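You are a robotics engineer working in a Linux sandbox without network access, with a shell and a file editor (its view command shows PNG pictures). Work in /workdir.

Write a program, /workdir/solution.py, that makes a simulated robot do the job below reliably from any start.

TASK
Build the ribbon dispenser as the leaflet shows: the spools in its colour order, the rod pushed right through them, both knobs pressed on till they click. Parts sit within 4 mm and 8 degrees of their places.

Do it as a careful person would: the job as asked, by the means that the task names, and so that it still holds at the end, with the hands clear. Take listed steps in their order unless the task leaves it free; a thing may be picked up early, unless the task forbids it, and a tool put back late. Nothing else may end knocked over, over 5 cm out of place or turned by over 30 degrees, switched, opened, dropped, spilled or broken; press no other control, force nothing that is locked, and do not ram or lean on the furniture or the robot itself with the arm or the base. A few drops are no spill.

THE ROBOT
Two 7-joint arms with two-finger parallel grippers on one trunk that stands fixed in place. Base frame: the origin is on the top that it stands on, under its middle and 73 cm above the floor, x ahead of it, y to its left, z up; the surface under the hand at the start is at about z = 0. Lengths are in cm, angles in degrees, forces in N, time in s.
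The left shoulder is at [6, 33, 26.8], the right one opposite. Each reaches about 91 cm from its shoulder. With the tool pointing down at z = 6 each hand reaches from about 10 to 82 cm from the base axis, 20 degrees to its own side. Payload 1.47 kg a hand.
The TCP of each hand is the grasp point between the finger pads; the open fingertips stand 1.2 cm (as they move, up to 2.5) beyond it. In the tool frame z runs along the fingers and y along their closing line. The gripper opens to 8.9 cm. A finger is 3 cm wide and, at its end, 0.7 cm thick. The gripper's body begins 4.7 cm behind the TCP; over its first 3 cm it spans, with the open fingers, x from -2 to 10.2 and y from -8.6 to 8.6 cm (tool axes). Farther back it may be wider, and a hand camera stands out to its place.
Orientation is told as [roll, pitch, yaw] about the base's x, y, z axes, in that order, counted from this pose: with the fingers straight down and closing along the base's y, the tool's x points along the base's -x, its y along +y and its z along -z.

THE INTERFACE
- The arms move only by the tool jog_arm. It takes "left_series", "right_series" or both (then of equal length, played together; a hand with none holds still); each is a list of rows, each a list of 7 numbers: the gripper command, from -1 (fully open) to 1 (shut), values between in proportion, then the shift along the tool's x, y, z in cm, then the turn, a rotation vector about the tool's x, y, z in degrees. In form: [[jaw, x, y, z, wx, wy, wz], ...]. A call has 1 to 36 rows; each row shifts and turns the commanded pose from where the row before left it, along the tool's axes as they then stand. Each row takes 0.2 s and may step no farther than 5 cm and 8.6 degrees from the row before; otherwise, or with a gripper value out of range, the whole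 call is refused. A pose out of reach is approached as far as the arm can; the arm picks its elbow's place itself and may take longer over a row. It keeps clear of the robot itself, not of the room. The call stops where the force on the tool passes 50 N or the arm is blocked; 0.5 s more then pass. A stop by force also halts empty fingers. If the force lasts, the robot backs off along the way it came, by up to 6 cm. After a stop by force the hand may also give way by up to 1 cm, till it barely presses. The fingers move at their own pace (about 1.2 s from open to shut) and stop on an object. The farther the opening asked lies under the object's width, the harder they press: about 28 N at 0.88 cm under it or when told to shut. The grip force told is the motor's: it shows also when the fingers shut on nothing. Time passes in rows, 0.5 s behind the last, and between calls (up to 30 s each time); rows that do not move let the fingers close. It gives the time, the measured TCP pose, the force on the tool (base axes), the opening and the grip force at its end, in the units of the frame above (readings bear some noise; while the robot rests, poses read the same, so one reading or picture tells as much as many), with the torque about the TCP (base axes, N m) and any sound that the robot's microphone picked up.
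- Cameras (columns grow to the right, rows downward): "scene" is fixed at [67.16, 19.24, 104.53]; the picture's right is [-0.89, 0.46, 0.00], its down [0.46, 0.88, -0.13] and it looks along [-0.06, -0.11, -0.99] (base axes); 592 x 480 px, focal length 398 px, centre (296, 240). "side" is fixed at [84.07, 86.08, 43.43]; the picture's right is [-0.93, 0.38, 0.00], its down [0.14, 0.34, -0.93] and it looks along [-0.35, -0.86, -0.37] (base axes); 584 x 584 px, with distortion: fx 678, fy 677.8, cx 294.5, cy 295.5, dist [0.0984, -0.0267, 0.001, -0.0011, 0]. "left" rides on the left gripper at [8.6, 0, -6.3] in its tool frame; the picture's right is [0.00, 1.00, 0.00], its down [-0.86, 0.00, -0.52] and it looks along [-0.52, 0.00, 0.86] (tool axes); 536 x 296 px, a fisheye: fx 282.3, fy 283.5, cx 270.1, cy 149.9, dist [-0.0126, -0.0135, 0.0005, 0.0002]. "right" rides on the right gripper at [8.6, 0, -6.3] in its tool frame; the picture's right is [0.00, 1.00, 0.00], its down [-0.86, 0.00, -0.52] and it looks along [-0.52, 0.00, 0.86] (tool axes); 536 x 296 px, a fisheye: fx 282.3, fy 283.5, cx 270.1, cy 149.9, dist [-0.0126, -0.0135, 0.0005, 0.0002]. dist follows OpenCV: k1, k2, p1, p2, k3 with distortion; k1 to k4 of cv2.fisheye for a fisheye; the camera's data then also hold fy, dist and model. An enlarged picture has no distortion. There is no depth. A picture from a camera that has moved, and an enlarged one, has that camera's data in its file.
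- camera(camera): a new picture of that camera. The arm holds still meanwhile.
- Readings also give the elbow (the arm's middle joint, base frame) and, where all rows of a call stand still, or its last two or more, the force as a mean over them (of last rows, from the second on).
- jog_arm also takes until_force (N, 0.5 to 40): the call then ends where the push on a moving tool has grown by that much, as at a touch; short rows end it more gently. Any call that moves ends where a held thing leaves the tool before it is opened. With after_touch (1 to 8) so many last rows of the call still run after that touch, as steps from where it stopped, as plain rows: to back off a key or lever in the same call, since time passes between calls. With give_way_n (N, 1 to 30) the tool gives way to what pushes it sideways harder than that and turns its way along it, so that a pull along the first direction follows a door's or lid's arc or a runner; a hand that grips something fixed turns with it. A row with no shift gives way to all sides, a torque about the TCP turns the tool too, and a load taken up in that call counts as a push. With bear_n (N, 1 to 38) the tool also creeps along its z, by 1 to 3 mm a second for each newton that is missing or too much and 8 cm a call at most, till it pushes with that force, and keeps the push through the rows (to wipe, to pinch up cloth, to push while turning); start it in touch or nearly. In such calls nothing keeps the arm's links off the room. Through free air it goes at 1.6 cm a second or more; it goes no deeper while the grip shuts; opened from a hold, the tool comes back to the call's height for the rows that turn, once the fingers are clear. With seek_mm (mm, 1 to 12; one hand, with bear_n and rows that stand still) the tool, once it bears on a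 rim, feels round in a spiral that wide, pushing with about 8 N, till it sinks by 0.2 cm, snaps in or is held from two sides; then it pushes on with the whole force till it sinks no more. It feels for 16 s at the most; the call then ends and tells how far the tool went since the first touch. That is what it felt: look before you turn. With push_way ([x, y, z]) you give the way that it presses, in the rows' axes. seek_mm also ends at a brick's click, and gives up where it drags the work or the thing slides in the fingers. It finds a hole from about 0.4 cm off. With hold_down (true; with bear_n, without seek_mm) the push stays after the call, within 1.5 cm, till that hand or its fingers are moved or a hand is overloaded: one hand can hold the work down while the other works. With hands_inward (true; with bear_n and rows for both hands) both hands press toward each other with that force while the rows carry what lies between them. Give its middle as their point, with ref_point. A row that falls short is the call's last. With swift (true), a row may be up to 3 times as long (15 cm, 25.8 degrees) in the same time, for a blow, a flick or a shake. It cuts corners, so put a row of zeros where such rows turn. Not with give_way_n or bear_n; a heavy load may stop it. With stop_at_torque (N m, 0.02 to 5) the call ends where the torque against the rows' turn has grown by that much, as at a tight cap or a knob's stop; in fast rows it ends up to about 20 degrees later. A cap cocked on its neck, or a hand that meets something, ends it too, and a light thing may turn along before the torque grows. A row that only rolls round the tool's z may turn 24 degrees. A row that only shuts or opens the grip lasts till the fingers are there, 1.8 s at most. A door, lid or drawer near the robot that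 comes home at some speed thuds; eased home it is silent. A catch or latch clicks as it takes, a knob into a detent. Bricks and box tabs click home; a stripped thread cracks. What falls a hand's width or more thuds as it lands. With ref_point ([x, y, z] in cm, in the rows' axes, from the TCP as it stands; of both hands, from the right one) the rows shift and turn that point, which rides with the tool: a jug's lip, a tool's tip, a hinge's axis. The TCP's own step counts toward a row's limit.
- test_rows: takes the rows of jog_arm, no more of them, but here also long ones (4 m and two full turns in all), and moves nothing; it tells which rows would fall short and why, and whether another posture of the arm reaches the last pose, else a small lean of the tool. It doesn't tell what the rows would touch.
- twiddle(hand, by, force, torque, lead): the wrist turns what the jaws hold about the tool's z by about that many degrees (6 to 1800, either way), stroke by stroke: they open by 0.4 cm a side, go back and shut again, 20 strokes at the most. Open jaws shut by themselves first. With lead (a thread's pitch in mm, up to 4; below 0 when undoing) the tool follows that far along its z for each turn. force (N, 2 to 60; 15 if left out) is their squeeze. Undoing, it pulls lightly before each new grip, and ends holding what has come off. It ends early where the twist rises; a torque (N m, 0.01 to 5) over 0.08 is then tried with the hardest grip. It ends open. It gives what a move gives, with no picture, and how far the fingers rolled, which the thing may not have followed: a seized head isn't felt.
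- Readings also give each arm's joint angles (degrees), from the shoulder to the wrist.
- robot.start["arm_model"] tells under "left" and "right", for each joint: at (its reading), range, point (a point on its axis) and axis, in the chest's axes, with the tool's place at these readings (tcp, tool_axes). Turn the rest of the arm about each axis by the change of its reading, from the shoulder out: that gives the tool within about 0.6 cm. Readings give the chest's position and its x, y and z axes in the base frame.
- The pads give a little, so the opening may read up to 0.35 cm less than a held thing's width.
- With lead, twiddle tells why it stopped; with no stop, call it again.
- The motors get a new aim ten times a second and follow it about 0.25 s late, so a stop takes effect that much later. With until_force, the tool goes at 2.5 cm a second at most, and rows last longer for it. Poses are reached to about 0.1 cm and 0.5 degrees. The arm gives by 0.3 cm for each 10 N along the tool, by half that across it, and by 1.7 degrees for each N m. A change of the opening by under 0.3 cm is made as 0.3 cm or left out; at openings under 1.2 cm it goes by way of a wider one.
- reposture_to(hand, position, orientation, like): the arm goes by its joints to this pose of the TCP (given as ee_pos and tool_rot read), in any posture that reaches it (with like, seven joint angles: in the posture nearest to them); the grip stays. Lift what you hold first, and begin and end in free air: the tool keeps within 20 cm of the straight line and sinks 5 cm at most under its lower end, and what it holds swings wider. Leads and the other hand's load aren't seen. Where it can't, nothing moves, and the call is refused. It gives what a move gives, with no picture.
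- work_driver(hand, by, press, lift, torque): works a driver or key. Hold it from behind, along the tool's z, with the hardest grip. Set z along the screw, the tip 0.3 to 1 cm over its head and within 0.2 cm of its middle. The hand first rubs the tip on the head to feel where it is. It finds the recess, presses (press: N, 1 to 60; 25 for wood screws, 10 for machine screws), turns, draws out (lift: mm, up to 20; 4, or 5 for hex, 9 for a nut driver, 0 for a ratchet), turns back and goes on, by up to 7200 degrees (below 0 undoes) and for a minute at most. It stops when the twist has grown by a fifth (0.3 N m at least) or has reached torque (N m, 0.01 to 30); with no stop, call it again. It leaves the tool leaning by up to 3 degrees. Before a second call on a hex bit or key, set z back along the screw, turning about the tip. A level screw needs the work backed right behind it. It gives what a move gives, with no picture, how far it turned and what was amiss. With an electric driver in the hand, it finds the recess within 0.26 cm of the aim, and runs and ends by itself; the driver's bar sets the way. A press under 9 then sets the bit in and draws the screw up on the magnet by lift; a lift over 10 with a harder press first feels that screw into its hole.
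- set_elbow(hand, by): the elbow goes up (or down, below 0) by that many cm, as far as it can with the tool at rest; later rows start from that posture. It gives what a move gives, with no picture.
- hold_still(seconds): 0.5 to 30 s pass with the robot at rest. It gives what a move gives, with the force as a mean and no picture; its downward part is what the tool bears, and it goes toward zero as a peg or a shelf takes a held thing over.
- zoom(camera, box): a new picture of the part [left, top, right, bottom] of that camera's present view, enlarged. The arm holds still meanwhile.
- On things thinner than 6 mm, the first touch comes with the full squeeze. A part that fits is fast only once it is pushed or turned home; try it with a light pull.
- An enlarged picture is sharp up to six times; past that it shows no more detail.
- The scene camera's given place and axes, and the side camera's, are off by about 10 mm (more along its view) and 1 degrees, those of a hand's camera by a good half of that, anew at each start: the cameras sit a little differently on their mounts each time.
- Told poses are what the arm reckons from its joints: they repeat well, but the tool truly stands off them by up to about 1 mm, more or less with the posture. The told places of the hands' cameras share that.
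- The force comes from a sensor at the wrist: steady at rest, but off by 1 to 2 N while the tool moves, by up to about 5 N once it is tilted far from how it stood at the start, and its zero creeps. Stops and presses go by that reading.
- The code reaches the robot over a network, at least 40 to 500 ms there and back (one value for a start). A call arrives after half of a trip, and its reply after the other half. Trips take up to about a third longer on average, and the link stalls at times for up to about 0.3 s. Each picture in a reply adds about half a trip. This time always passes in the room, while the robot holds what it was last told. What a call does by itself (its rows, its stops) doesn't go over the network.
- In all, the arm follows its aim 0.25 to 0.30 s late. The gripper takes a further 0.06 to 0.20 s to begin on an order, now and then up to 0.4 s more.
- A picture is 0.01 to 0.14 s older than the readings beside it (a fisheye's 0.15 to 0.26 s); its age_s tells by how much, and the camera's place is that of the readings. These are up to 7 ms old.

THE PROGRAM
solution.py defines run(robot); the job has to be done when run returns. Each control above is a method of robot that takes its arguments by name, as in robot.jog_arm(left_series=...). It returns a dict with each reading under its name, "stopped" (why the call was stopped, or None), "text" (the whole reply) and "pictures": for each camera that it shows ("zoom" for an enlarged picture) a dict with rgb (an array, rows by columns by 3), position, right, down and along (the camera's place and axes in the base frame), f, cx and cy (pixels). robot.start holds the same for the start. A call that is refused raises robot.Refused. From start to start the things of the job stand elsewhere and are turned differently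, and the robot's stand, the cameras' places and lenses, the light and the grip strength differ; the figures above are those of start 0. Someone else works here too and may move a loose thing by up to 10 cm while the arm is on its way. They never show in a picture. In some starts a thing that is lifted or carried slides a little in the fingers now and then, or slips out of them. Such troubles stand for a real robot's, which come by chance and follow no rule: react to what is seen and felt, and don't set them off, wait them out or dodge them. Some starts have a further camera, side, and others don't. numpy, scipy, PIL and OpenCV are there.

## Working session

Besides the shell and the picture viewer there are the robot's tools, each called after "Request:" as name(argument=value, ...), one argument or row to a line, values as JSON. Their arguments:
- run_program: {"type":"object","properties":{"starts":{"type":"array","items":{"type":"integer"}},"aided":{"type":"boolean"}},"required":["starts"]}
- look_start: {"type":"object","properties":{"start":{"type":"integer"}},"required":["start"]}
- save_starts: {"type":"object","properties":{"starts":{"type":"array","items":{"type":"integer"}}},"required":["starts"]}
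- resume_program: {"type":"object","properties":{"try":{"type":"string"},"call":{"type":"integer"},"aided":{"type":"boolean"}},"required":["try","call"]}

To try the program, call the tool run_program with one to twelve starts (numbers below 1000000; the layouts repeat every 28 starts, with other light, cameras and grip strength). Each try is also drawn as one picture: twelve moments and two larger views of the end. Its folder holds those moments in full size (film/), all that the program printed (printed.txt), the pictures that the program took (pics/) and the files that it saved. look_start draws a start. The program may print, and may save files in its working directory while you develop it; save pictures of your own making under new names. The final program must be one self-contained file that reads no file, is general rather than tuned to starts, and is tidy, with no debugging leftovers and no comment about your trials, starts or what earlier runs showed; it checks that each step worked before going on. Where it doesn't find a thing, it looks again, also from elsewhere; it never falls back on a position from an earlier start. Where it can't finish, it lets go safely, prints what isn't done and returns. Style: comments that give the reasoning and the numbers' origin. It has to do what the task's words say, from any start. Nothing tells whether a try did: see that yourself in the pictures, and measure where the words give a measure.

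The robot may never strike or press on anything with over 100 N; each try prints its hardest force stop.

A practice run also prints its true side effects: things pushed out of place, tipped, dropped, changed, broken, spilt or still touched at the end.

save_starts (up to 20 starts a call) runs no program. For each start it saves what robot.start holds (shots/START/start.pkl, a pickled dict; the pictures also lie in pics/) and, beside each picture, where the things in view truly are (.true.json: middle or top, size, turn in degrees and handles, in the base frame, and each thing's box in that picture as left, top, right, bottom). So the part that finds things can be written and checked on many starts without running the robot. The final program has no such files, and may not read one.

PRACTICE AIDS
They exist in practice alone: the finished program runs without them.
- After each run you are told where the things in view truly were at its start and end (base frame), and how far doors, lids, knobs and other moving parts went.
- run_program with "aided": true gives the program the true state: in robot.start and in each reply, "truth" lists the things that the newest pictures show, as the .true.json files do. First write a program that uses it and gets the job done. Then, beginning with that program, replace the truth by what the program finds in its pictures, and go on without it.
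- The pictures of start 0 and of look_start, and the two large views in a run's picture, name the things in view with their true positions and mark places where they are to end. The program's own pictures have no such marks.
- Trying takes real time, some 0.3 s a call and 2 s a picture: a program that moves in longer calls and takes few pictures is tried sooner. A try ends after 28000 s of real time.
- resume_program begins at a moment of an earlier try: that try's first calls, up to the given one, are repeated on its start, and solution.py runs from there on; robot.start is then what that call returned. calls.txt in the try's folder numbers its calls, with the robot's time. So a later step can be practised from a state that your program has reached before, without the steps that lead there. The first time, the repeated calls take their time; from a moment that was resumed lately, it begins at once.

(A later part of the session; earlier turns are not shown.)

```bash
cd /workdir && wc -l src/*.py && cat build.sh ed.py devlog.py
```

```text
   89 src/a_geom.py
  140 src/b_shape.py
  166 src/c_kit.py
  291 src/d_vision.py
  269 src/e_hand.py
  115 src/f_plan.py
  169 src/g_bench.py
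  233 src/h_find.py
  361 src/i_job.py
 1833 total
#!/bin/bash
# build.sh [devfile...]
python3 - "$@" <<'P'
import glob,sys
parts=[open(f).read().rstrip('\n') for f in sorted(glob.glob('src/*.py'))+sys.argv[1:]]
open('solution.py','w').write('\n\n\n'.join(parts)+'\n')
P
python3 -c "import ast;ast.parse(open('solution.py').read())"
def sub(f,a,b):
    f='/workdir/src/'+f; s=open(f).read(); assert s.count(a)==1,(f,a,s.count(a)); open(f,'w').write(s.replace(a,b))
def span(f,a,b,new):
    f='/workdir/src/'+f; s=open(f).read(); i=s.index(a); j=s.index(b,i+1) if b else len(s); open(f,'w').write(s[:i]+new+s[j:])
import pickle, time, traceback
np.set_printoptions(suppress=True, precision=2, linewidth=250)
_LOG = open('log.txt', 'w')
def log(*a):
    print(*[round(float(x), 2) if isinstance(x, (float, np.floating)) else 'STOP' if 'changed by as much' in str(x) else str(x).replace('np.float64', '').replace('array', '') for x in a], file=_LOG, flush=True)
class Spy:
    def __init__(s, robot):
        s.r = robot; s.start = robot.start; s.Refused = robot.Refused; s.n = 0; s.truth = None; s.t = 0; s.pics = 0; s.wall = {}; s.f = open('calls.pkl', 'wb'); s.t0 = time.time()
    def __getattr__(s, name):
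        f = getattr(s.r, name)
        def call(**k):
            t0 = time.time(); r = f(**k); s.n += 1; s.t = r.get('t', s.t)
            s.wall[name] = s.wall.get(name, 0) + time.time() - t0
            if r.get('truth'): s.truth = r['truth']
            if r.get('pictures'): s.pics += 1
            else:
                pickle.dump((s.n, name, k, {a: b for a, b in r.items() if a not in ('pictures', 'truth')}), s.f); s.f.flush()
                extra = [l for l in r['text'].split('\n') if l.strip() and not any(l.startswith(p) for p in ('t:', 'left_', 'right_', 'chest', 'truth', 'left joints allow', 'right joints allow', 'hardest press', 'stops so far')) and 'changed by as much' not in l]
                if extra: log('   #%d' % s.n, name, ' / '.join(extra)[:300])
            return r
        return call
def save_view(view, things, name, screens=()):
    im = np.exp(view.image @ np.linalg.inv(OPPONENT.T)) - 12
    im = np.ascontiguousarray(np.clip(im * 200 / np.percentile(im, 97), 0, 255).astype(np.uint8)[..., ::-1])
    for t in things:
        P, n = view.edges(t, screens)
        for p in view.project(P): cv2.circle(im, tuple(np.round(p * 8).astype(int)), 8, (0, 255, 0), -1, cv2.LINE_AA, 3)
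    cv2.imwrite(name + '.jpg', im)
```

```bash
cd /workdir && cat src/a_geom.py src/b_shape.py src/c_kit.py
```

```text
import contextlib
import dataclasses
import functools
import itertools
import re

import cv2
import numpy as np
from scipy.optimize import least_squares, linear_sum_assignment
from scipy.spatial.transform import Rotation

X, Y, Z = np.eye(3)


# --------------------------------------------------------------------------------------------------
# Poses: 4 x 4 matrices, lengths in cm, angles in degrees
# --------------------------------------------------------------------------------------------------

def pose(point=(0, 0, 0), axes=np.eye(3)):
    frame = np.eye(4)
    frame[:3, :3], frame[:3, 3] = axes, point
    return frame


def shift(x=0.0, y=0.0, z=0.0):
    return pose((x, y, z))


def turn(axis, degrees=1.0):
    return pose(axes=Rotation.from_rotvec(np.multiply(axis, degrees), degrees=True).as_matrix())


def inverse(frame):
    return pose(-frame[:3, :3].T @ frame[:3, 3], frame[:3, :3].T)


def apply(frame, points):
    return np.asarray(points, float) @ frame[:3, :3].T + frame[:3, 3]


def nudge(step):
    """The pose for three shifts and a rotation vector."""
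    return pose(step[:3]) @ turn(step[3:])


def difference(a, b):
    """The six numbers that nudge a into b, in a's axes."""
    step = inverse(a) @ b
    return np.r_[step[:3, 3], Rotation.from_matrix(step[:3, :3]).as_rotvec(degrees=True)]


def apart(a, b):
    """Distance and angle between two poses."""
    step = difference(a, b)
    return np.linalg.norm(step[:3]), np.linalg.norm(step[3:])


def unit(vectors):
    return vectors / (np.linalg.norm(vectors, axis=-1, keepdims=True) + 1e-12)


def angle_between(a, b):
    return np.degrees(np.arccos(np.clip(unit(a) @ unit(b), -1, 1)))


def swing(a, b):
    """The shortest turn from the direction a to b."""
    return turn(unit(np.cross(a, b) + 1e-9), angle_between(a, b))


def heading(vector):
    return np.degrees(np.arctan2(vector[1], vector[0]))


def grid(xs, ys, zs):
    return np.stack(np.meshgrid(xs, ys, zs, indexing="ij"), axis=-1).reshape(-1, 3).astype(float)


def spread(reach, step):
    """Steps from -reach to reach, with 0 among them."""
    return np.arange(-int(reach / step + 1e-6), int(reach / step + 1e-6) + 1) * step


def surroundings(points, margin):
    return (points + grid(*[(-margin, margin)] * 3)[:, None]).reshape(-1, 3)


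def some_of(values, count):
    return values[np.linspace(0, len(values) - 1, min(len(values), count)).astype(int)]
# --------------------------------------------------------------------------------------------------
# Shapes: the edges that a camera can see of a thing, and the solids that hide edges or stand in the way
# --------------------------------------------------------------------------------------------------

class Solid:
    """A box along its thing's axes or, with an axis (0, 1, 2), the cylinder that fills that box."""

    def __init__(self, low, high, axis=None):
        self.centre, self.half = np.add(low, high) / 2, np.abs(np.subtract(high, low)) / 2
        self.axis, self.across = axis, [i for i in range(3) if i != axis]

    def distance(self, points):
        offset = points - self.centre
        excess = np.abs(offset) - self.half
        if self.axis is not None:
            radial = np.linalg.norm(offset[:, self.across], axis=1) - self.half[self.across[0]]
            excess = np.c_[excess[:, self.axis], radial]
        return np.linalg.norm(np.maximum(excess, 0), axis=1) + np.minimum(excess.max(1), 0)

    def hides(self, points, eye):
        """Which rays from the points to the eye cross the solid, shrunk so that its own edges stay in sight."""
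        start, ray, half = points - self.centre, eye - points + 1e-9, self.half - 0.02
        planes = np.stack([(-half - start) / ray, (half - start) / ray])
        enter, leave = np.maximum(planes.min(0).max(1), 0), np.minimum(planes.max(0).min(1), 1)
        if self.axis is not None:
            start, ray = start[:, self.across], ray[:, self.across]
            a, b, c = (ray ** 2).sum(1), (start * ray).sum(1), (start ** 2).sum(1) - half[self.across[0]] ** 2
            root = np.sqrt(np.maximum(b * b - a * c, 0))
            enter, leave = np.maximum(enter, (-b - root) / a), np.minimum(leave, (-b + root) / a)
        return leave > enter

    def skin(self, spacing):
        """Points on the surface."""
        steps = [np.linspace(-1, 1, int(np.ceil(2 * half / spacing)) + 1) for half in self.half]
        points = grid(*steps)
        points = points[np.abs(points).max(1) > 0.999]
        if self.axis is not None:
            square = points[:, self.across]
            points[:, self.across] = unit(square) * np.abs(square).max(1, keepdims=True)
        return self.centre + points * self.half


class Shape:
    """Edges as points with tangents, round bodies whose outline depends on the eye, solids and colours."""

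    def __init__(self, spacing=0.4, most=100):
        self.spacing, self.most = spacing, most  # of the points on an edge
        self.sharp, self.rounds, self.solids = [], [], []
        self.paint, self.painted = None, np.zeros((0, 3))

    def _stations(self, length):
        count = np.clip(round(length / self.spacing), 2, self.most)
        return (np.arange(count)[:, None] + 0.5) / count

    def _line(self, start, end):
        span = np.subtract(end, start)
        points = start + self._stations(np.linalg.norm(span)) * span
        return points, np.tile(unit(span), (len(points), 1))

    def lines(self, *corners):
        self.sharp += [self._line(start, end) for start, end in zip(corners, corners[1:])]

    def rectangle(self, x0, x1, y0, y1, z):
        self.lines((x0, y0, z), (x1, y0, z), (x1, y1, z), (x0, y1, z), (x0, y0, z))

    def circle(self, centre, axis, radius, sweep=360):
        """A circle about Y or Z, or its part from +X on (about Y: over the top). Small ones are sampled densely."""
        other = np.abs(np.cross(axis, X))
        angle = self._stations(np.radians(sweep) * max(radius, 0.9)) * np.radians(sweep)
        self.sharp.append((centre + radius * (np.cos(angle) * X + np.sin(angle) * other),
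                           np.cos(angle) * other - np.sin(angle) * X))

    def round(self, start, end, radius, end_radius=None):
        """The outline of a cylinder or a cone."""
        self.rounds.append((start, end, radius, radius if end_radius is None else end_radius))

    def solid(self, low, high, axis=None):
        self.solids.append(Solid(low, high, axis))
        return self

    def block(self, low, high):
        """A solid with the outline of its top."""
        self.rectangle(low[0], high[0], low[1], high[1], high[2])
        return self.solid(low, high)

    def include(self, other, offset):
        self.sharp += [(points + offset, tangents) for points, tangents in other.sharp]
        self.rounds += [(start + offset, end + offset, *radii) for start, end, *radii in other.rounds]
        for solid in other.solids:
            self.solid(solid.centre - solid.half + offset, solid.centre + solid.half + offset, solid.axis)

    def edges(self, eye):
        found = list(self.sharp)
        for start, end, radius, end_radius in self.rounds:
            axis, length = unit(end - start), np.linalg.norm(end - start)
            along = (eye - start) @ axis
            out = eye - start - along * axis
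            ratio = (radius + (end_radius - radius) * along / length) / np.linalg.norm(out)
            for side in (-1, 1) if abs(ratio) < 1 else ():
                normal = ratio * unit(out) + side * np.sqrt(1 - ratio ** 2) * np.cross(axis, unit(out))
                found.append(self._line(start + radius * normal, end + end_radius * normal))
        return [np.vstack(column) for column in zip(*found)]

    def skin(self):
        return np.vstack([solid.skin(np.clip(np.median(solid.half) / 3.5, 0.4, 1.2)) for solid in self.solids])

    def bounds(self):
        return Solid(np.min([solid.centre - solid.half for solid in self.solids], axis=0),
                     np.max([solid.centre + solid.half for solid in self.solids], axis=0))


class Thing:
    """A shape at a pose."""

    def __init__(self, shape, frame):
        self.shape, self.frame = shape, frame

    @property
    def point(self):
        return self.frame[:3, 3]

    def distances(self, points):
        local = apply(inverse(self.frame), points)
        return np.min([solid.distance(local) for solid in self.shape.solids], axis=0)

    def distance(self, points, upto=2.0):
        """How near the nearest of the points comes, if nearer than upto."""
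        bounds = self.shape.bounds
        near = points[(np.abs(apply(inverse(self.frame), points) - bounds.centre) < bounds.half + upto).all(1)]
        return min(upto, self.distances(near).min()) if len(near) else upto

    def hides(self, points, eye):
        back = inverse(self.frame)
        local, eye = apply(back, points), apply(back, eye)
        hidden = self.shape.bounds.hides(local, eye)
        if hidden.any():
            hidden[hidden] = np.any([solid.hides(local[hidden], eye) for solid in self.shape.solids], axis=0)
        return hidden
# --------------------------------------------------------------------------------------------------
# The kit. Its sizes are measured on the parts; where anything stands is always found in pictures.
# --------------------------------------------------------------------------------------------------

BASE_HEIGHT = 2.2     # the base's top over the mat
MAT_HEIGHT = 1.1      # the mat's top over the table
POCKET_PITCH = 2.36
SLOT_Y = 12.8         # the end plates' slots, from the middle of the row
AXLE_Z = 1.5          # the spools' bores and the plates' holes over the top of the base, or of a rack
PIN_X, PIN_Y, PIN_TOP = 5.27, 10.5, 2.2
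COLLAR = 0.3          # the bar rests on a collar round each pin
ROD_LENGTH = 27.8     # from the handle to the tip


def base_shape():
    """Origin on top, in the middle of the pockets; x towards the pins, y from red to black."""
    shape = Shape(0.4)
    shape.rectangle(-3.53, 6.47, -14.5, 14.5, 0)
    pockets = [((i - 4.5) * POCKET_PITCH, 0.97) for i in range(10)] + [(-SLOT_Y, 0.32), (SLOT_Y, 0.32)]
    for (y, half), (chamfer, z) in itertools.product(pockets, ((0, -0.125), (0.122, 0))):
        shape.rectangle(-2.07 - chamfer, 2.07 + chamfer, y - half - chamfer, y + half + chamfer, z)
    shape.solid((-3.53, -14.5, -BASE_HEIGHT), (6.47, 14.5, -0.11))
    for side in (-1, 1):
        foot = np.array([PIN_X, side * PIN_Y, 0])
        shape.circle(foot + COLLAR * Z, Z, 0.7)
        shape.circle(foot + PIN_TOP * Z, Z, 0.25)
        shape.round(foot + COLLAR * Z, foot + (PIN_TOP - 0.35) * Z, 0.345)
        shape.solid(foot - (0.7, 0.7, 0), foot + (0.7, 0.7, COLLAR), 2)
        shape.solid(foot - (0.3, 0.3, 0), foot + (0.3, 0.3, PIN_TOP), 2)
        for x in (-4.5, 4.0):  # the cleats that hold the base's corners
            shape.solid((x, side * 12.3, -BASE_HEIGHT), (x + 3.4, side * 15.5, -1.2))
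    shape.paint, shape.painted = "walnut", grid((-2.9, 3.3, 5.5), (-13.5, -7, 0, 7, 13.5), (0,))
    return shape


def spool_shape():
    """Origin in the middle, y along the bore."""
    shape = Shape(0.25)
    for side in (-1, 1):
        for y, radius in ((0.9, 2.495), (0.9, 2.09), (0.9, 1.195), (0.9, 0.78), (0.765, 2.495), (0.765, 2.31)):
            shape.circle(side * y * Y, Y, radius)
        shape.solid((-2.5, side * 0.765, -2.5), (2.5, side * 0.9, 2.5), 1)
    shape.round(-0.765 * Y, 0.765 * Y, 2.31)
    shape.solid((-2.31, -0.8, -2.31), (2.31, 0.8, 2.31), 1)
    shape.painted = np.vstack([apply(turn(Y, spin), [(2.31, -0.35, 0), (2.31, 0, 0), (2.31, 0.35, 0),
                                                     (1.65, -0.9, 0), (1.65, 0.9, 0)]) for spin in range(0, 360, 15)])
    return shape


def plate_shape():
    """Origin in the hole, y through it, z from the tenon to the round top."""
    shape = Shape(0.2)
    for y in (-0.3, 0.3):
        shape.circle(y * Y, Y, 0.55)
        shape.circle(y * Y + 0.5 * Z, Y, 2.8, 180)
        shape.lines(*[(x, y, z) for x, z in ((2.8, 0.5), (2.8, -1.5), (2.0, -1.5), (2.0, -3.0),
                                             (-2.0, -3.0), (-2.0, -1.5), (-2.8, -1.5), (-2.8, 0.5))])
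    shape.solid((-2.8, -0.3, -2.3), (2.8, 0.3, 3.3), 1)
    shape.solid((-2.8, -0.3, -1.5), (2.8, 0.3, 0.5))
    shape.solid((-2.0, -0.3, -3.0), (2.0, 0.3, 0))
    shape.paint, shape.painted = "beech", grid((-1.4, 1.4), (-0.3, 0.3), (-0.7, 0.8, 2.2))
    return shape


def rod_shape():
    """Origin where the shaft leaves the handle, y from the tip to the handle."""
    shape = Shape(0.15, most=40)
    shape.circle(0.03 * Y, Y, 0.86)
    shape.circle(2.42 * Y, Y, 0.74)
    shape.round(0 * Y, 2.2 * Y, 0.89)
    shape.round(0 * Y, (0.6 - ROD_LENGTH) * Y, 0.37)
    shape.round((0.6 - ROD_LENGTH) * Y, -ROD_LENGTH * Y, 0.37, 0.13)
    shape.solid((-0.87, 0.03, -0.87), (0.87, 2.3, 0.87), 1)
    shape.solid((-0.36, 0.6 - ROD_LENGTH, -0.36), (0.36, 0, 0.36), 1)
    shape.paint, shape.painted = "red", np.vstack([apply(turn(Y, spin), grid((0.89,), (0.6, 1.2, 1.8), (0,)))
                                                   for spin in range(0, 360, 30)])
    return shape


def rod_tip_shape():
    """The rod's last 3 cm, origin at the tip. The shaft mirrors the room in stripes, so the cone counts more."""
    shape = Shape(0.03, most=20)
    shape.circle(0 * Y, Y, 0.13)
    shape.round(0 * Y, 0.6 * Y, 0.13, 0.37)
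    shape.round(0.6 * Y, 3 * Y, 0.37)
    return shape.solid((-0.14, 0.03, -0.14), (0.14, 3, 0.14), 1)


def bar_shape():
    """Origin in the middle, y along the bar, z along its holes."""
    shape = Shape(0.15, most=30)
    for z in (-0.5, 0.5):
        shape.rectangle(-0.795, 0.795, -11.98, 11.98, z)
        for side in (-1, 1):
            shape.circle(side * PIN_Y * Y + z * Z, Z, 0.4)
    shape.solid((-0.8, -11.98, -0.5), (0.8, 11.98, 0.5))
    shape.paint, shape.painted = "beech", np.vstack([grid((0,), range(-9, 10, 3), (-0.5, 0.5)),
                                                     grid((-0.8, 0.8), range(-9, 10, 6), (0,))])
    return shape


def knob_shape():
    """Origin in the mouth of its bore, z towards its dome."""
    shape = Shape(0.1)
    for z, radius in ((0, 0.38), (0, 0.9), (1.4, 0.9)):
        shape.circle(z * Z, Z, radius)
    shape.round(0 * Z, 1.4 * Z, 0.9)
    shape.round(1.4 * Z, 1.66 * Z, 0.9, 0.35)
    shape.solid((-0.9, -0.9, 0), (0.9, 0.9, 1.4), 2)
    shape.solid((-0.45, -0.45, 1.3), (0.45, 0.45, 1.65), 2)
    shape.paint, shape.painted = "red", np.vstack([apply(turn(Z, spin), [(0.9, 0, 0.7), (0.4, 0, 1.65)])
                                                   for spin in range(0, 360, 45)])
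    return shape


BASE, SPOOL, PLATE, ROD, ROD_TIP, BAR, KNOB = (make() for make in (
    base_shape, spool_shape, plate_shape, rod_shape, rod_tip_shape, bar_shape, knob_shape))

# In the base's axes, as its cleats are fixed to the mat.
MAT = Shape().block((-8.0, -38.7, -BASE_HEIGHT - MAT_HEIGHT), (22.5, 38.7, -BASE_HEIGHT))
TABLE = Shape().block((-200, -200, -20), (200, 200, -BASE_HEIGHT - MAT_HEIGHT))


class Holder:
    """Blocks of beech on the mat that hold parts ready in their slots. It is looked for as a whole, with the parts."""

    def __init__(self, blocks, part, slots, bare, sweep=180):
        self.shape, self.filled, self.part, self.slots = Shape(0.15), Shape(), part, slots
        self.sweep = sweep  # the turn after which it looks the same again
        for low, high in blocks:
            self.shape.block(low, high)
        for shape, offset in [(self.shape, 0 * Z), *[(part, slot) for slot in slots]]:
            self.filled.include(shape, offset)
        self.filled.paint, self.filled.painted = "beech", bare


RACK = Holder([((-2.9, -10.5, 0), (2.9, 10.5, 1.4))], SPOOL, grid([0], spread(8.4, 4.2), [1.4 + AXLE_Z]),
              grid((-2.4, 2.4), (-10.1, -6.3, -2.1, 2.1, 6.3, 10.1), [1.4]))
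PLATE_STAND = Holder([((-2.95, -6, 0), (2.95, 6, 2))], PLATE, grid([0], (-3, 3), [2 + AXLE_Z]),
                     grid((-2.2, 2.2), (-5.3, -1.5, 1.5, 5.3), [2]))
ROD_RESTS = Holder([((x, y - 0.6, 0), (x + 0.85, y + 0.6, 2.3)) for x in (-1.3, 0.45) for y in (-7.85, 7.85)], ROD,
                   grid([0], [13.9], [2]), grid((-0.9, 0.9), (-7.85, 7.85), [2.3]), sweep=360)


def leaflet_shape():
    """An A3 board, origin in its middle, x out of its face, z to its title: its outline and its three dark drawings."""
    shape = Shape(0.5)
    for outline in (((-21, -14.85), (21, -14.85), (21, 14.85), (-21, 14.85), (-21, -14.85)),
                    ((1.0, -7.3), (18.7, -7.3), (18.7, -13.4), (1.0, -13.4), (1.0, -7.3)),
                    ((-20.2, 6.7), (-11.7, 4.9), (-10.7, 7.1), (-19.2, 8.75), (-20.2, 6.7)),
                    ((-16.7, -7.9), (-18.2, -10.9), (-4.1, -13.9), (-2.9, -11.3))):
        shape.lines(*[(0, y, z) for y, z in outline])
    return shape.solid((-0.5, -21, -14.85), (0, 21, 14.85))


LEAFLET = leaflet_shape()
LEAFLET_INK = np.array([(0, y, z) for y, z in (
    (2.5, -9), (6, -12), (10, -9), (14, -12), (17.5, -9), (-16, -9.5), (-12, -10.5), (-8, -11), (-5, -12),
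    (-18, 7.3), (-13, 6.3), (5, 7.5), (15.5, 7.5), (-5, 7.5))])
LEAFLET_PAPER = np.array([(0, y, z) for y, z in (
    (-19, -13.3), (-14.5, -13.6), (-0.8, -12.5), (-0.8, -8.5), (-6, -6.8), (-19.5, -6.5), (12, -5), (18, -5.5),
    (-15, 10.5), (-18, 4.2), (-8.7, 8.5), (1, 9.3), (12, 9.3), (-14, 2), (-5, 2), (4, 2), (14, 2), (20, -13.5))])
LEAFLET_SPOOLS = [(0, 3.4 + 1.44 * place, -9.55) for place in range(10)]  # in its drawing from above
# The board leans back by 30 degrees on a flat foot, with a rib between the two.
LEAFLET_FOOT = Shape().block((-20, -21, -0.3), (0, 21, 0.2)).solid((-18, -0.5, 0), (-7, 0.5, 12))
LEAFLET_TO_FOOT = shift(z=-14.85) @ turn(Y, 30)
```

```bash
cd /workdir && cat src/d_vision.py
```

```text
# --------------------------------------------------------------------------------------------------
# Vision: shapes are matched to the edges in pictures
# --------------------------------------------------------------------------------------------------

# Brightness and two hue axes, from logarithms of R, G and B: so shade and exposure change only the first.
OPPONENT = np.array([[1, 1, 1], [3, -3, 0], [1.5, 1.5, -3]], np.float32) / 3

# Brightness and hue (red - green, yellow - blue) of the ribbons against the grey mat, as means over many kinds of light.
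RIBBONS = {"red": (-0.1, 1.06, 0.29), "orange": (0.1, 0.52, 0.79), "yellow": (0.2, 0.12, 1.11),
           "green": (-0.1, -0.56, 0.09), "teal": (0.0, -0.96, -0.54), "blue": (0.0, -0.35, -0.81),
           "purple": (0.0, 0.38, -0.52), "pink": (0.5, 0.41, -0.06), "white": (0.7, -0.03, -0.06),
           "black": (-0.5, -0.02, -0.1)}
# Hues, and how far light and gloss may carry them.
PAINTS = {**{name: (colour[1:], 0.45) for name, colour in RIBBONS.items()},
          "walnut": ((0.22, 0.22), 0.24), "beech": ((0.26, 0.5), 0.37), "red": ((0.95, 0.3), 0.55)}


def name_ribbons(colours, names):
    """Pairs colours and names so that they agree best overall, as {index: name}; shade makes brightness count less."""
    misfit = np.linalg.norm((np.reshape(colours, (-1, 1, 3)) - [RIBBONS[name] for name in names]) * (0.3, 1, 1), axis=2)
    return {i: names[j] for i, j in zip(*linear_sum_assignment(misfit ** 2)) if misfit[i, j] < 0.5}


def told_camera(picture):
    axes = np.stack([picture["right"], picture["down"], picture["along"]], axis=1)
    return pose(picture["position"], Rotation.from_matrix(axes).as_matrix())


def lens_pixels(picture, local):
    """Where points in the camera's axes fall in its picture, through its lens."""
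    lens = np.array([[picture["f"], 0, picture["cx"]], [0, picture.get("fy", picture["f"]), picture["cy"]], [0, 0, 1]])
    project = cv2.fisheye.projectPoints if picture.get("model") == "fisheye" else cv2.projectPoints
    distortion = np.array(picture.get("dist", np.zeros(5)), float)
    return project(np.array(local, float).reshape(-1, 1, 3), np.zeros(3), np.zeros(3), lens, distortion)[0][:, 0]


def sample(image, pixels):
    """The image's values at a 2-D array of pixels; zero outside."""
    pixels = pixels.astype(np.float32)
    return np.concatenate([cv2.remap(image, pixels[row:row + 30000], None, cv2.INTER_LINEAR)
                           for row in range(0, len(pixels), 30000)])  # remap takes under 32767 rows


class View:
    """A picture freed of distortion, with its camera's pose and the fingers that stand in it."""

    def __init__(self, picture, camera, tool=None, fingers=(), grey=(0, 0)):
        self.camera, self.tool, self.fingers, self.grey = camera, tool, list(fingers), grey
        self.focal, self.centre = picture["f"], np.array([picture["cx"], picture["cy"]]) - 0.5
        image = np.log(picture["rgb"].astype(np.float32) + 12) @ OPPONENT.T  # 12 keeps the grain of dark parts down
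        self.valid = np.ones(image.shape[:2], np.float32)
        if picture.get("model"):
            rows, columns = (int(1.35 * size) for size in image.shape[:2])  # room for the unbent corners
            self.centre = np.array([columns, rows]) / 2
            rays = grid(np.arange(columns) - self.centre[0], np.arange(rows) - self.centre[1], [self.focal])
            source = lens_pixels(picture, rays).reshape(columns, rows, 2).transpose(1, 0, 2) - 0.5
            image, self.valid = sample(image, source), sample(self.valid, source)
        self.valid = cv2.erode(self.valid, np.ones((9, 9)), borderType=cv2.BORDER_CONSTANT, borderValue=0)
        self.image = cv2.GaussianBlur(image, (0, 0), 0.8)
        self.heeded, self._fields = self.valid, {}

    @property
    def eye(self):
        return self.camera[:3, 3]

    def project(self, points):
        local = (points - self.eye) @ self.camera[:3, :3]
        return self.centre + self.focal * local[..., :2] / np.maximum(local[..., 2:], 0.1)

    def scale(self, points):
        """Pixels to the cm at these points."""
        return self.focal / max(np.median((np.atleast_2d(points) - self.eye) @ self.camera[:3, 2]), 3)

    def shows(self, points, screens=()):
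        seen = sample(self.valid, self.project(points)[None])[0] > 0.99
        for screen in [*screens, *self.fingers]:
            if seen.any():
                seen[seen] = ~screen.hides(points[seen], self.eye)
        return seen

    def edges(self, thing, screens=None):
        """Edge points that face the eye, and their normals in the picture; with screens, only those in sight."""
        points, tangents = thing.shape.edges(apply(inverse(thing.frame), self.eye))
        points, tangents = apply(thing.frame, points), tangents @ thing.frame[:3, :3].T
        seen = ~thing.hides(points, self.eye) if screens is None else self.shows(points, [thing, *screens])
        points, tangents = points[seen], tangents[seen]
        return points, unit(self.project(points + 0.01 * tangents) - self.project(points))[:, ::-1] * (1, -1)

    def discount(self, things):
        """From now on, the edges that these known things account for speak for nothing else."""
        self.heeded, self._fields = self.valid.copy(), {}
        for thing in things:
            for point, normal in zip(*self.edges(thing, things)):
                pixel, scale = self.project(point), self.scale(point)
                ends = np.round([pixel + side * scale * normal[::-1] * (1, -1) for side in (-0.4, 0.4)]).astype(int)
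                cv2.line(self.heeded, *ends.tolist(), 0, int(0.35 * scale + 1))

    def field(self, blur):
        """Each pixel's edge direction as a doubled angle, near length 1 on any clear edge, smeared by blur pixels."""
        blur = round(2 ** (round(2 * np.log2(max(blur, 0.5))) / 2), 2)
        if blur not in self._fields:
            smooth = max(0.3, 0.4 * blur)
            image = cv2.GaussianBlur(self.image, (0, 0), smooth)
            dx, dy = (cv2.Sobel(image, cv2.CV_32F, *order, scale=1 / 8) for order in ((1, 0), (0, 1)))
            xx, yy, xy = (dx * dx).sum(2), (dy * dy).sum(2), (dx * dy).sum(2)
            faint = 0.04 / np.hypot(1.6, smooth)  # the slope of a step of a tenth in brightness
            field = np.dstack([xx - yy, 2 * xy]) * (self.heeded / (xx + yy + np.float32(faint ** 2)))[..., None]
            self._fields[blur] = cv2.GaussianBlur(field, (0, 0), 0.7 * blur)
        return self._fields[blur]

    def agreement(self, pixels, normals, blur):
        """For each row of pixels: 1 where all lie on edges with these normals, about 0 on a blank or in clutter."""
        doubled = np.c_[normals[:, 0] ** 2 - normals[:, 1] ** 2, 2 * normals[:, 0] * normals[:, 1]]
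        return sample(self.field(blur), pixels).reshape(len(pixels), -1) @ doubled.ravel() / len(normals)

    def nearest_edges(self, pixels, normals, reach):
        """The edge nearest to each pixel along its normal, to a fraction of a pixel, and its weight."""
        steps = spread(np.ceil(reach) + 1.5, 0.5)
        line = pixels[:, None] + steps[:, None] * normals[:, None]
        sideways = normals[:, None, ::-1] * (1, -1)
        profile = np.mean([sample(self.image, line + offset * sideways) for offset in (-2, -0.7, 0.7, 2)], axis=0)
        slope, steps = np.linalg.norm(profile[:, 2:] - profile[:, :-2], axis=2), steps[2:-2]
        before, here, after = slope[:, :-2], slope[:, 1:-1], slope[:, 2:]
        peak = (here >= before) & (here > after) & (here > 0.015) & (sample(self.valid, line[:, 2:-2]) > 0.99)
        best = np.argmax(peak * np.minimum(here, 0.1) * np.exp(-2 * (steps / reach) ** 2), axis=1)
        before, here, after, peak = (values[np.arange(len(best)), best] for values in (before, here, after, peak))
        offset = peak * (steps[best] + 0.25 * (before - after) / np.minimum(before - 2 * here + after, -1e-9))
        return pixels + offset[:, None] * normals, peak * np.minimum(here / 0.07, 1)

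    def colour(self, points, screens=()):
        """The median brightness and hue at those of the points that are in sight."""
        points = points[self.shows(points, screens)]
        if not len(points):
            return None
        return np.median(sample(self.image, self.project(points)[None])[0], axis=0) - (0, *self.grey)

    def painted(self, pixels, paint):
        """For each row of pixels, the share that has the paint's hue."""
        hue, slack = PAINTS[paint]
        return (np.linalg.norm(sample(self.image, pixels)[..., 1:] - self.grey - hue, axis=2) < slack).mean(1)


def scan(shape, frames, offsets, views, blur, screens=None, paint=None, peaks=1):
    """Tries each pose at each offset; gives each pose's best as (score, pose), the best first. blur is in cm.

    With a paint, only places that have it in the first view count. Without screens, nothing counts as out of sight.
    """
    found, first = [], views[0]
    for frame in frames:
        thing, tried = Thing(shape, frame), offsets
        if paint:
            spots = apply(frame, shape.painted)
            spots = spots[~thing.hides(spots, first.eye) if screens is None else first.shows(spots, [thing, *screens])]
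            if len(spots) > 2:
                tried = offsets[first.painted(first.project(some_of(spots, 9) + offsets[:, None]), paint) > 0.55]
        if not len(tried):
            continue
        scores = np.zeros(len(tried))
        for view in views:
            points, normals = (some_of(values, 40 + len(values) // 6) for values in view.edges(thing, screens))
            if len(points) >= 20:
                pixels = view.project(points + tried[:, None])
                scores += view.agreement(pixels, normals, blur * view.scale(points)) / len(views)
        for _ in range(peaks):
            best = tried[scores.argmax()]
            found.append((scores.max(), shift(*best) @ frame))
            scores[np.linalg.norm(tried - best, axis=1) < 1.5] = -1
    return sorted((entry for entry in found if entry[0] > 0), key=lambda entry: -entry[0])


class Fit(Thing):
    """A shape drawn on to the edges in some views, from a guess up to reach cm off.

    slack tells how far the guess may be off along and about the axes of pivot (the guess's own if none): it holds
    what the pictures don't tell. quality is the share of the edges in sight that the pictures bear out.
    """

    def __init__(self, shape, guess, views, slack, screens=(), reach=0.25, pivot=None):
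        super().__init__(shape, guess)
        self.quality, self.count, self.matches = 0.0, 0, []
        pivot = guess if pivot is None else pivot
        step, stiffness = np.zeros(6), np.diag(1 / np.square(slack))
        for distance in np.r_[np.geomspace(reach, 0.05, 6), 0.05]:
            self.matches = [match for view in views if (match := self._match(view, screens, distance))]
            if not self.matches:
                return
            here = pivot @ nudge(step)
            slopes, misses, weights, reaches = (np.concatenate(column) for column in zip(
                *[self._linearise(match, here) for match in self.matches]))
            change = np.zeros(6)
            for share in (0.6, 0.4, 0.3, 0.3):  # of the reach: farther misses are other edges, and fade out
                trust = weights / (1 + ((misses + slopes @ change) / (share * reaches)) ** 2) ** 2 / reaches ** 2
                change = -np.linalg.solve(slopes.T @ (slopes * trust[:, None]) + stiffness,
                                          slopes.T @ (trust * misses) + stiffness @ step)
            step = difference(pivot, here @ nudge(change))
            self.frame = pivot @ nudge(step) @ inverse(pivot) @ guess
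        self._grade(views, screens)

    def _match(self, view, screens, distance):
        points, normals = view.edges(self, screens)
        if len(points) < 12:
            return None
        reach = max(2.0, distance * view.scale(points))
        pixels, weights = view.nearest_edges(view.project(points), normals, reach)
        return view, apply(inverse(self.frame), points), pixels, normals, weights, reach

    def _linearise(self, match, pivot):
        view, local, pixels, normals, weights, reach = match
        points = apply(self.frame, local)
        misses = [((view.project(apply(pivot @ nudge(step) @ inverse(pivot), points)) - pixels) * normals).sum(1)
                  for step in np.vstack([np.zeros(6), 1e-4 * np.eye(6)])]
        return (np.array(misses[1:]) - misses[0]).T / 1e-4, misses[0], weights, np.full(len(weights), reach)

    def _grade(self, views, screens):
        total, self.count = 0.0, 0
        for view in views:
            points, normals = view.edges(self, screens)
            if len(points):
                total += len(points) * view.agreement(view.project(points)[None], normals, 0.02 * view.scale(points))[0]
                self.count += len(points)
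        self.quality = total / max(self.count, 40)  # a few points alone prove nothing


def best_fit(shape, frames, offsets, views, slack, screens=(), blur=0.12, tries=3, pivot=None, paint=None):
    """Scans round the poses and fits the most likely ones; of quality 0 where there is none."""
    fits = [Fit(shape, frame, views, slack, screens, 2 * blur, pivot)
            for _, frame in scan(shape, frames, offsets, views, blur, screens, paint)[:tries]]
    return max(fits, key=lambda fit: fit.quality, default=Fit(shape, frames[0], [], slack))


def find_base(view):
    """The base in a fixed camera's view: a reddish oblong on the grey mat whose edges fit. None if it isn't seen."""
    xs, ys, height = np.arange(10, 100), np.arange(-70, 71), MAT_HEIGHT + BASE_HEIGHT
    redness = sample(view.image[..., 1], view.project(grid(xs, ys, [height])).reshape(len(xs), len(ys), 2))
    redness = np.minimum(redness, 0.4)  # so that a bright red spool counts for no more than the wood
    patch, likely = grid(spread(19, 1), spread(19, 1), [0]), []
    for yaw in range(0, 180, 5):
        x, y, _ = np.abs(apply(turn(Z, -yaw), patch)).T
        inside, around = (x < 4.5) & (y < 14), (x < 9) & (y < 18) & ((x > 6) | (y > 15.5))
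        kernel = (inside / inside.sum() - around / around.sum()).reshape(39, 39).astype(np.float32)
        likely.append(cv2.filter2D(redness, -1, kernel))
    likely, fits = np.array(likely), []
    for _ in range(5):
        yaw, row, column = np.unravel_index(likely.argmax(), likely.shape)
        likely[:, max(row - 5, 0):row + 6, max(column - 5, 0):column + 6] = 0
        middle = shift(xs[row], ys[column], height) @ turn(Z, 5 * yaw)
        view.grey = mat_hue(view, middle @ shift(-1.47))
        frames = [middle @ turn(Z, side + spin) @ shift(-1.47) for side in (0, 180) for spin in spread(6, 2)]
        offsets = grid(spread(2.4, 0.3), spread(6, 0.3), [0]) @ middle[:3, :3].T
        fits.append(best_fit(BASE, frames, offsets, [view], (1, 1, 1, 0.1, 0.1, 3), blur=0.25, paint=BASE.paint))
    return max((fit for fit in fits if fit.quality > 0.25), key=lambda fit: fit.quality, default=None)


def mat_hue(view, base):
    """The hue that the mat round the base has in this view: the light's and the camera's colour cast."""
    colour = view.colour(apply(base, grid((-5.5, 8, 9, 10), range(-10, 11), [-BASE_HEIGHT])), [Thing(BASE, base)])
    return view.grey if colour is None else colour[1:] + view.grey


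def find_leaflet(view):
    """The leaflet's board, standing or fallen on its back: first by its dark drawings on paper, then by its edges."""
    brightness = cv2.GaussianBlur(view.image[..., 0], (0, 0), 0.6 * view.scale(np.array([30, 0, 10])))
    spots = np.vstack([LEAFLET_INK, LEAFLET_PAPER])
    pattern = np.r_[-np.ones(len(LEAFLET_INK)), np.ones(len(LEAFLET_PAPER))]
    places, likely = grid(np.arange(10, 75, 1.5), np.arange(-65, 66, 1.5), [0]), []
    for lie, yaw in itertools.product((shift(z=13.2) @ turn(Y, -30), shift(z=11) @ turn(Y, -134)), range(-90, 91, 5)):
        frame = turn(Z, yaw) @ lie
        pixels = view.project(apply(frame, spots) + places[:, None])
        values, seen = sample(brightness, pixels), sample(view.valid, pixels) > 0.99
        values = seen * (values - (seen * values).sum(1, keepdims=True) / (seen.sum(1, keepdims=True) + 1e-9))
        scores = values @ pattern / np.sqrt((values ** 2).sum(1) + 0.5)
        likely.append((scores.max(), shift(*places[scores.argmax()]) @ frame))
    fits = []
    for _, frame in sorted(likely, key=lambda entry: -entry[0])[:4]:
        frames = [pose(frame[:3, 3]) @ turn(Z, spin) @ pose(axes=frame[:3, :3]) for spin in spread(4, 2)]
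        fits.append(best_fit(LEAFLET, frames, grid(spread(2, 0.4), spread(2, 0.4), spread(1.5, 1.5)), [view],
                             (1, 1, 0.3, 0.7, 0.7, 3), blur=0.35, pivot=pose(frame[:3, 3]), tries=2))
    return max((fit for fit in fits if fit.quality > 0.35), key=lambda fit: fit.quality, default=None)


def mosaic(whole, zooms, factor):
    """A camera's picture, larger by the factor, with the enlarged ones set into it."""
    def lens(picture):
        return np.array([[picture["f"], 0, picture["cx"] - 0.5], [0, picture["f"], picture["cy"] - 0.5], [0, 0, 1]])

    large = {name: factor * whole[name] for name in ("f", "cx", "cy")}
    large["rgb"] = cv2.resize(whole["rgb"], None, fx=factor, fy=factor)
    for zoom in zooms:
        cv2.warpAffine(zoom["rgb"], (lens(large) @ np.linalg.inv(lens(zoom)))[:2], large["rgb"].shape[1::-1],
                       large["rgb"], borderMode=cv2.BORDER_TRANSPARENT)
    return large
```

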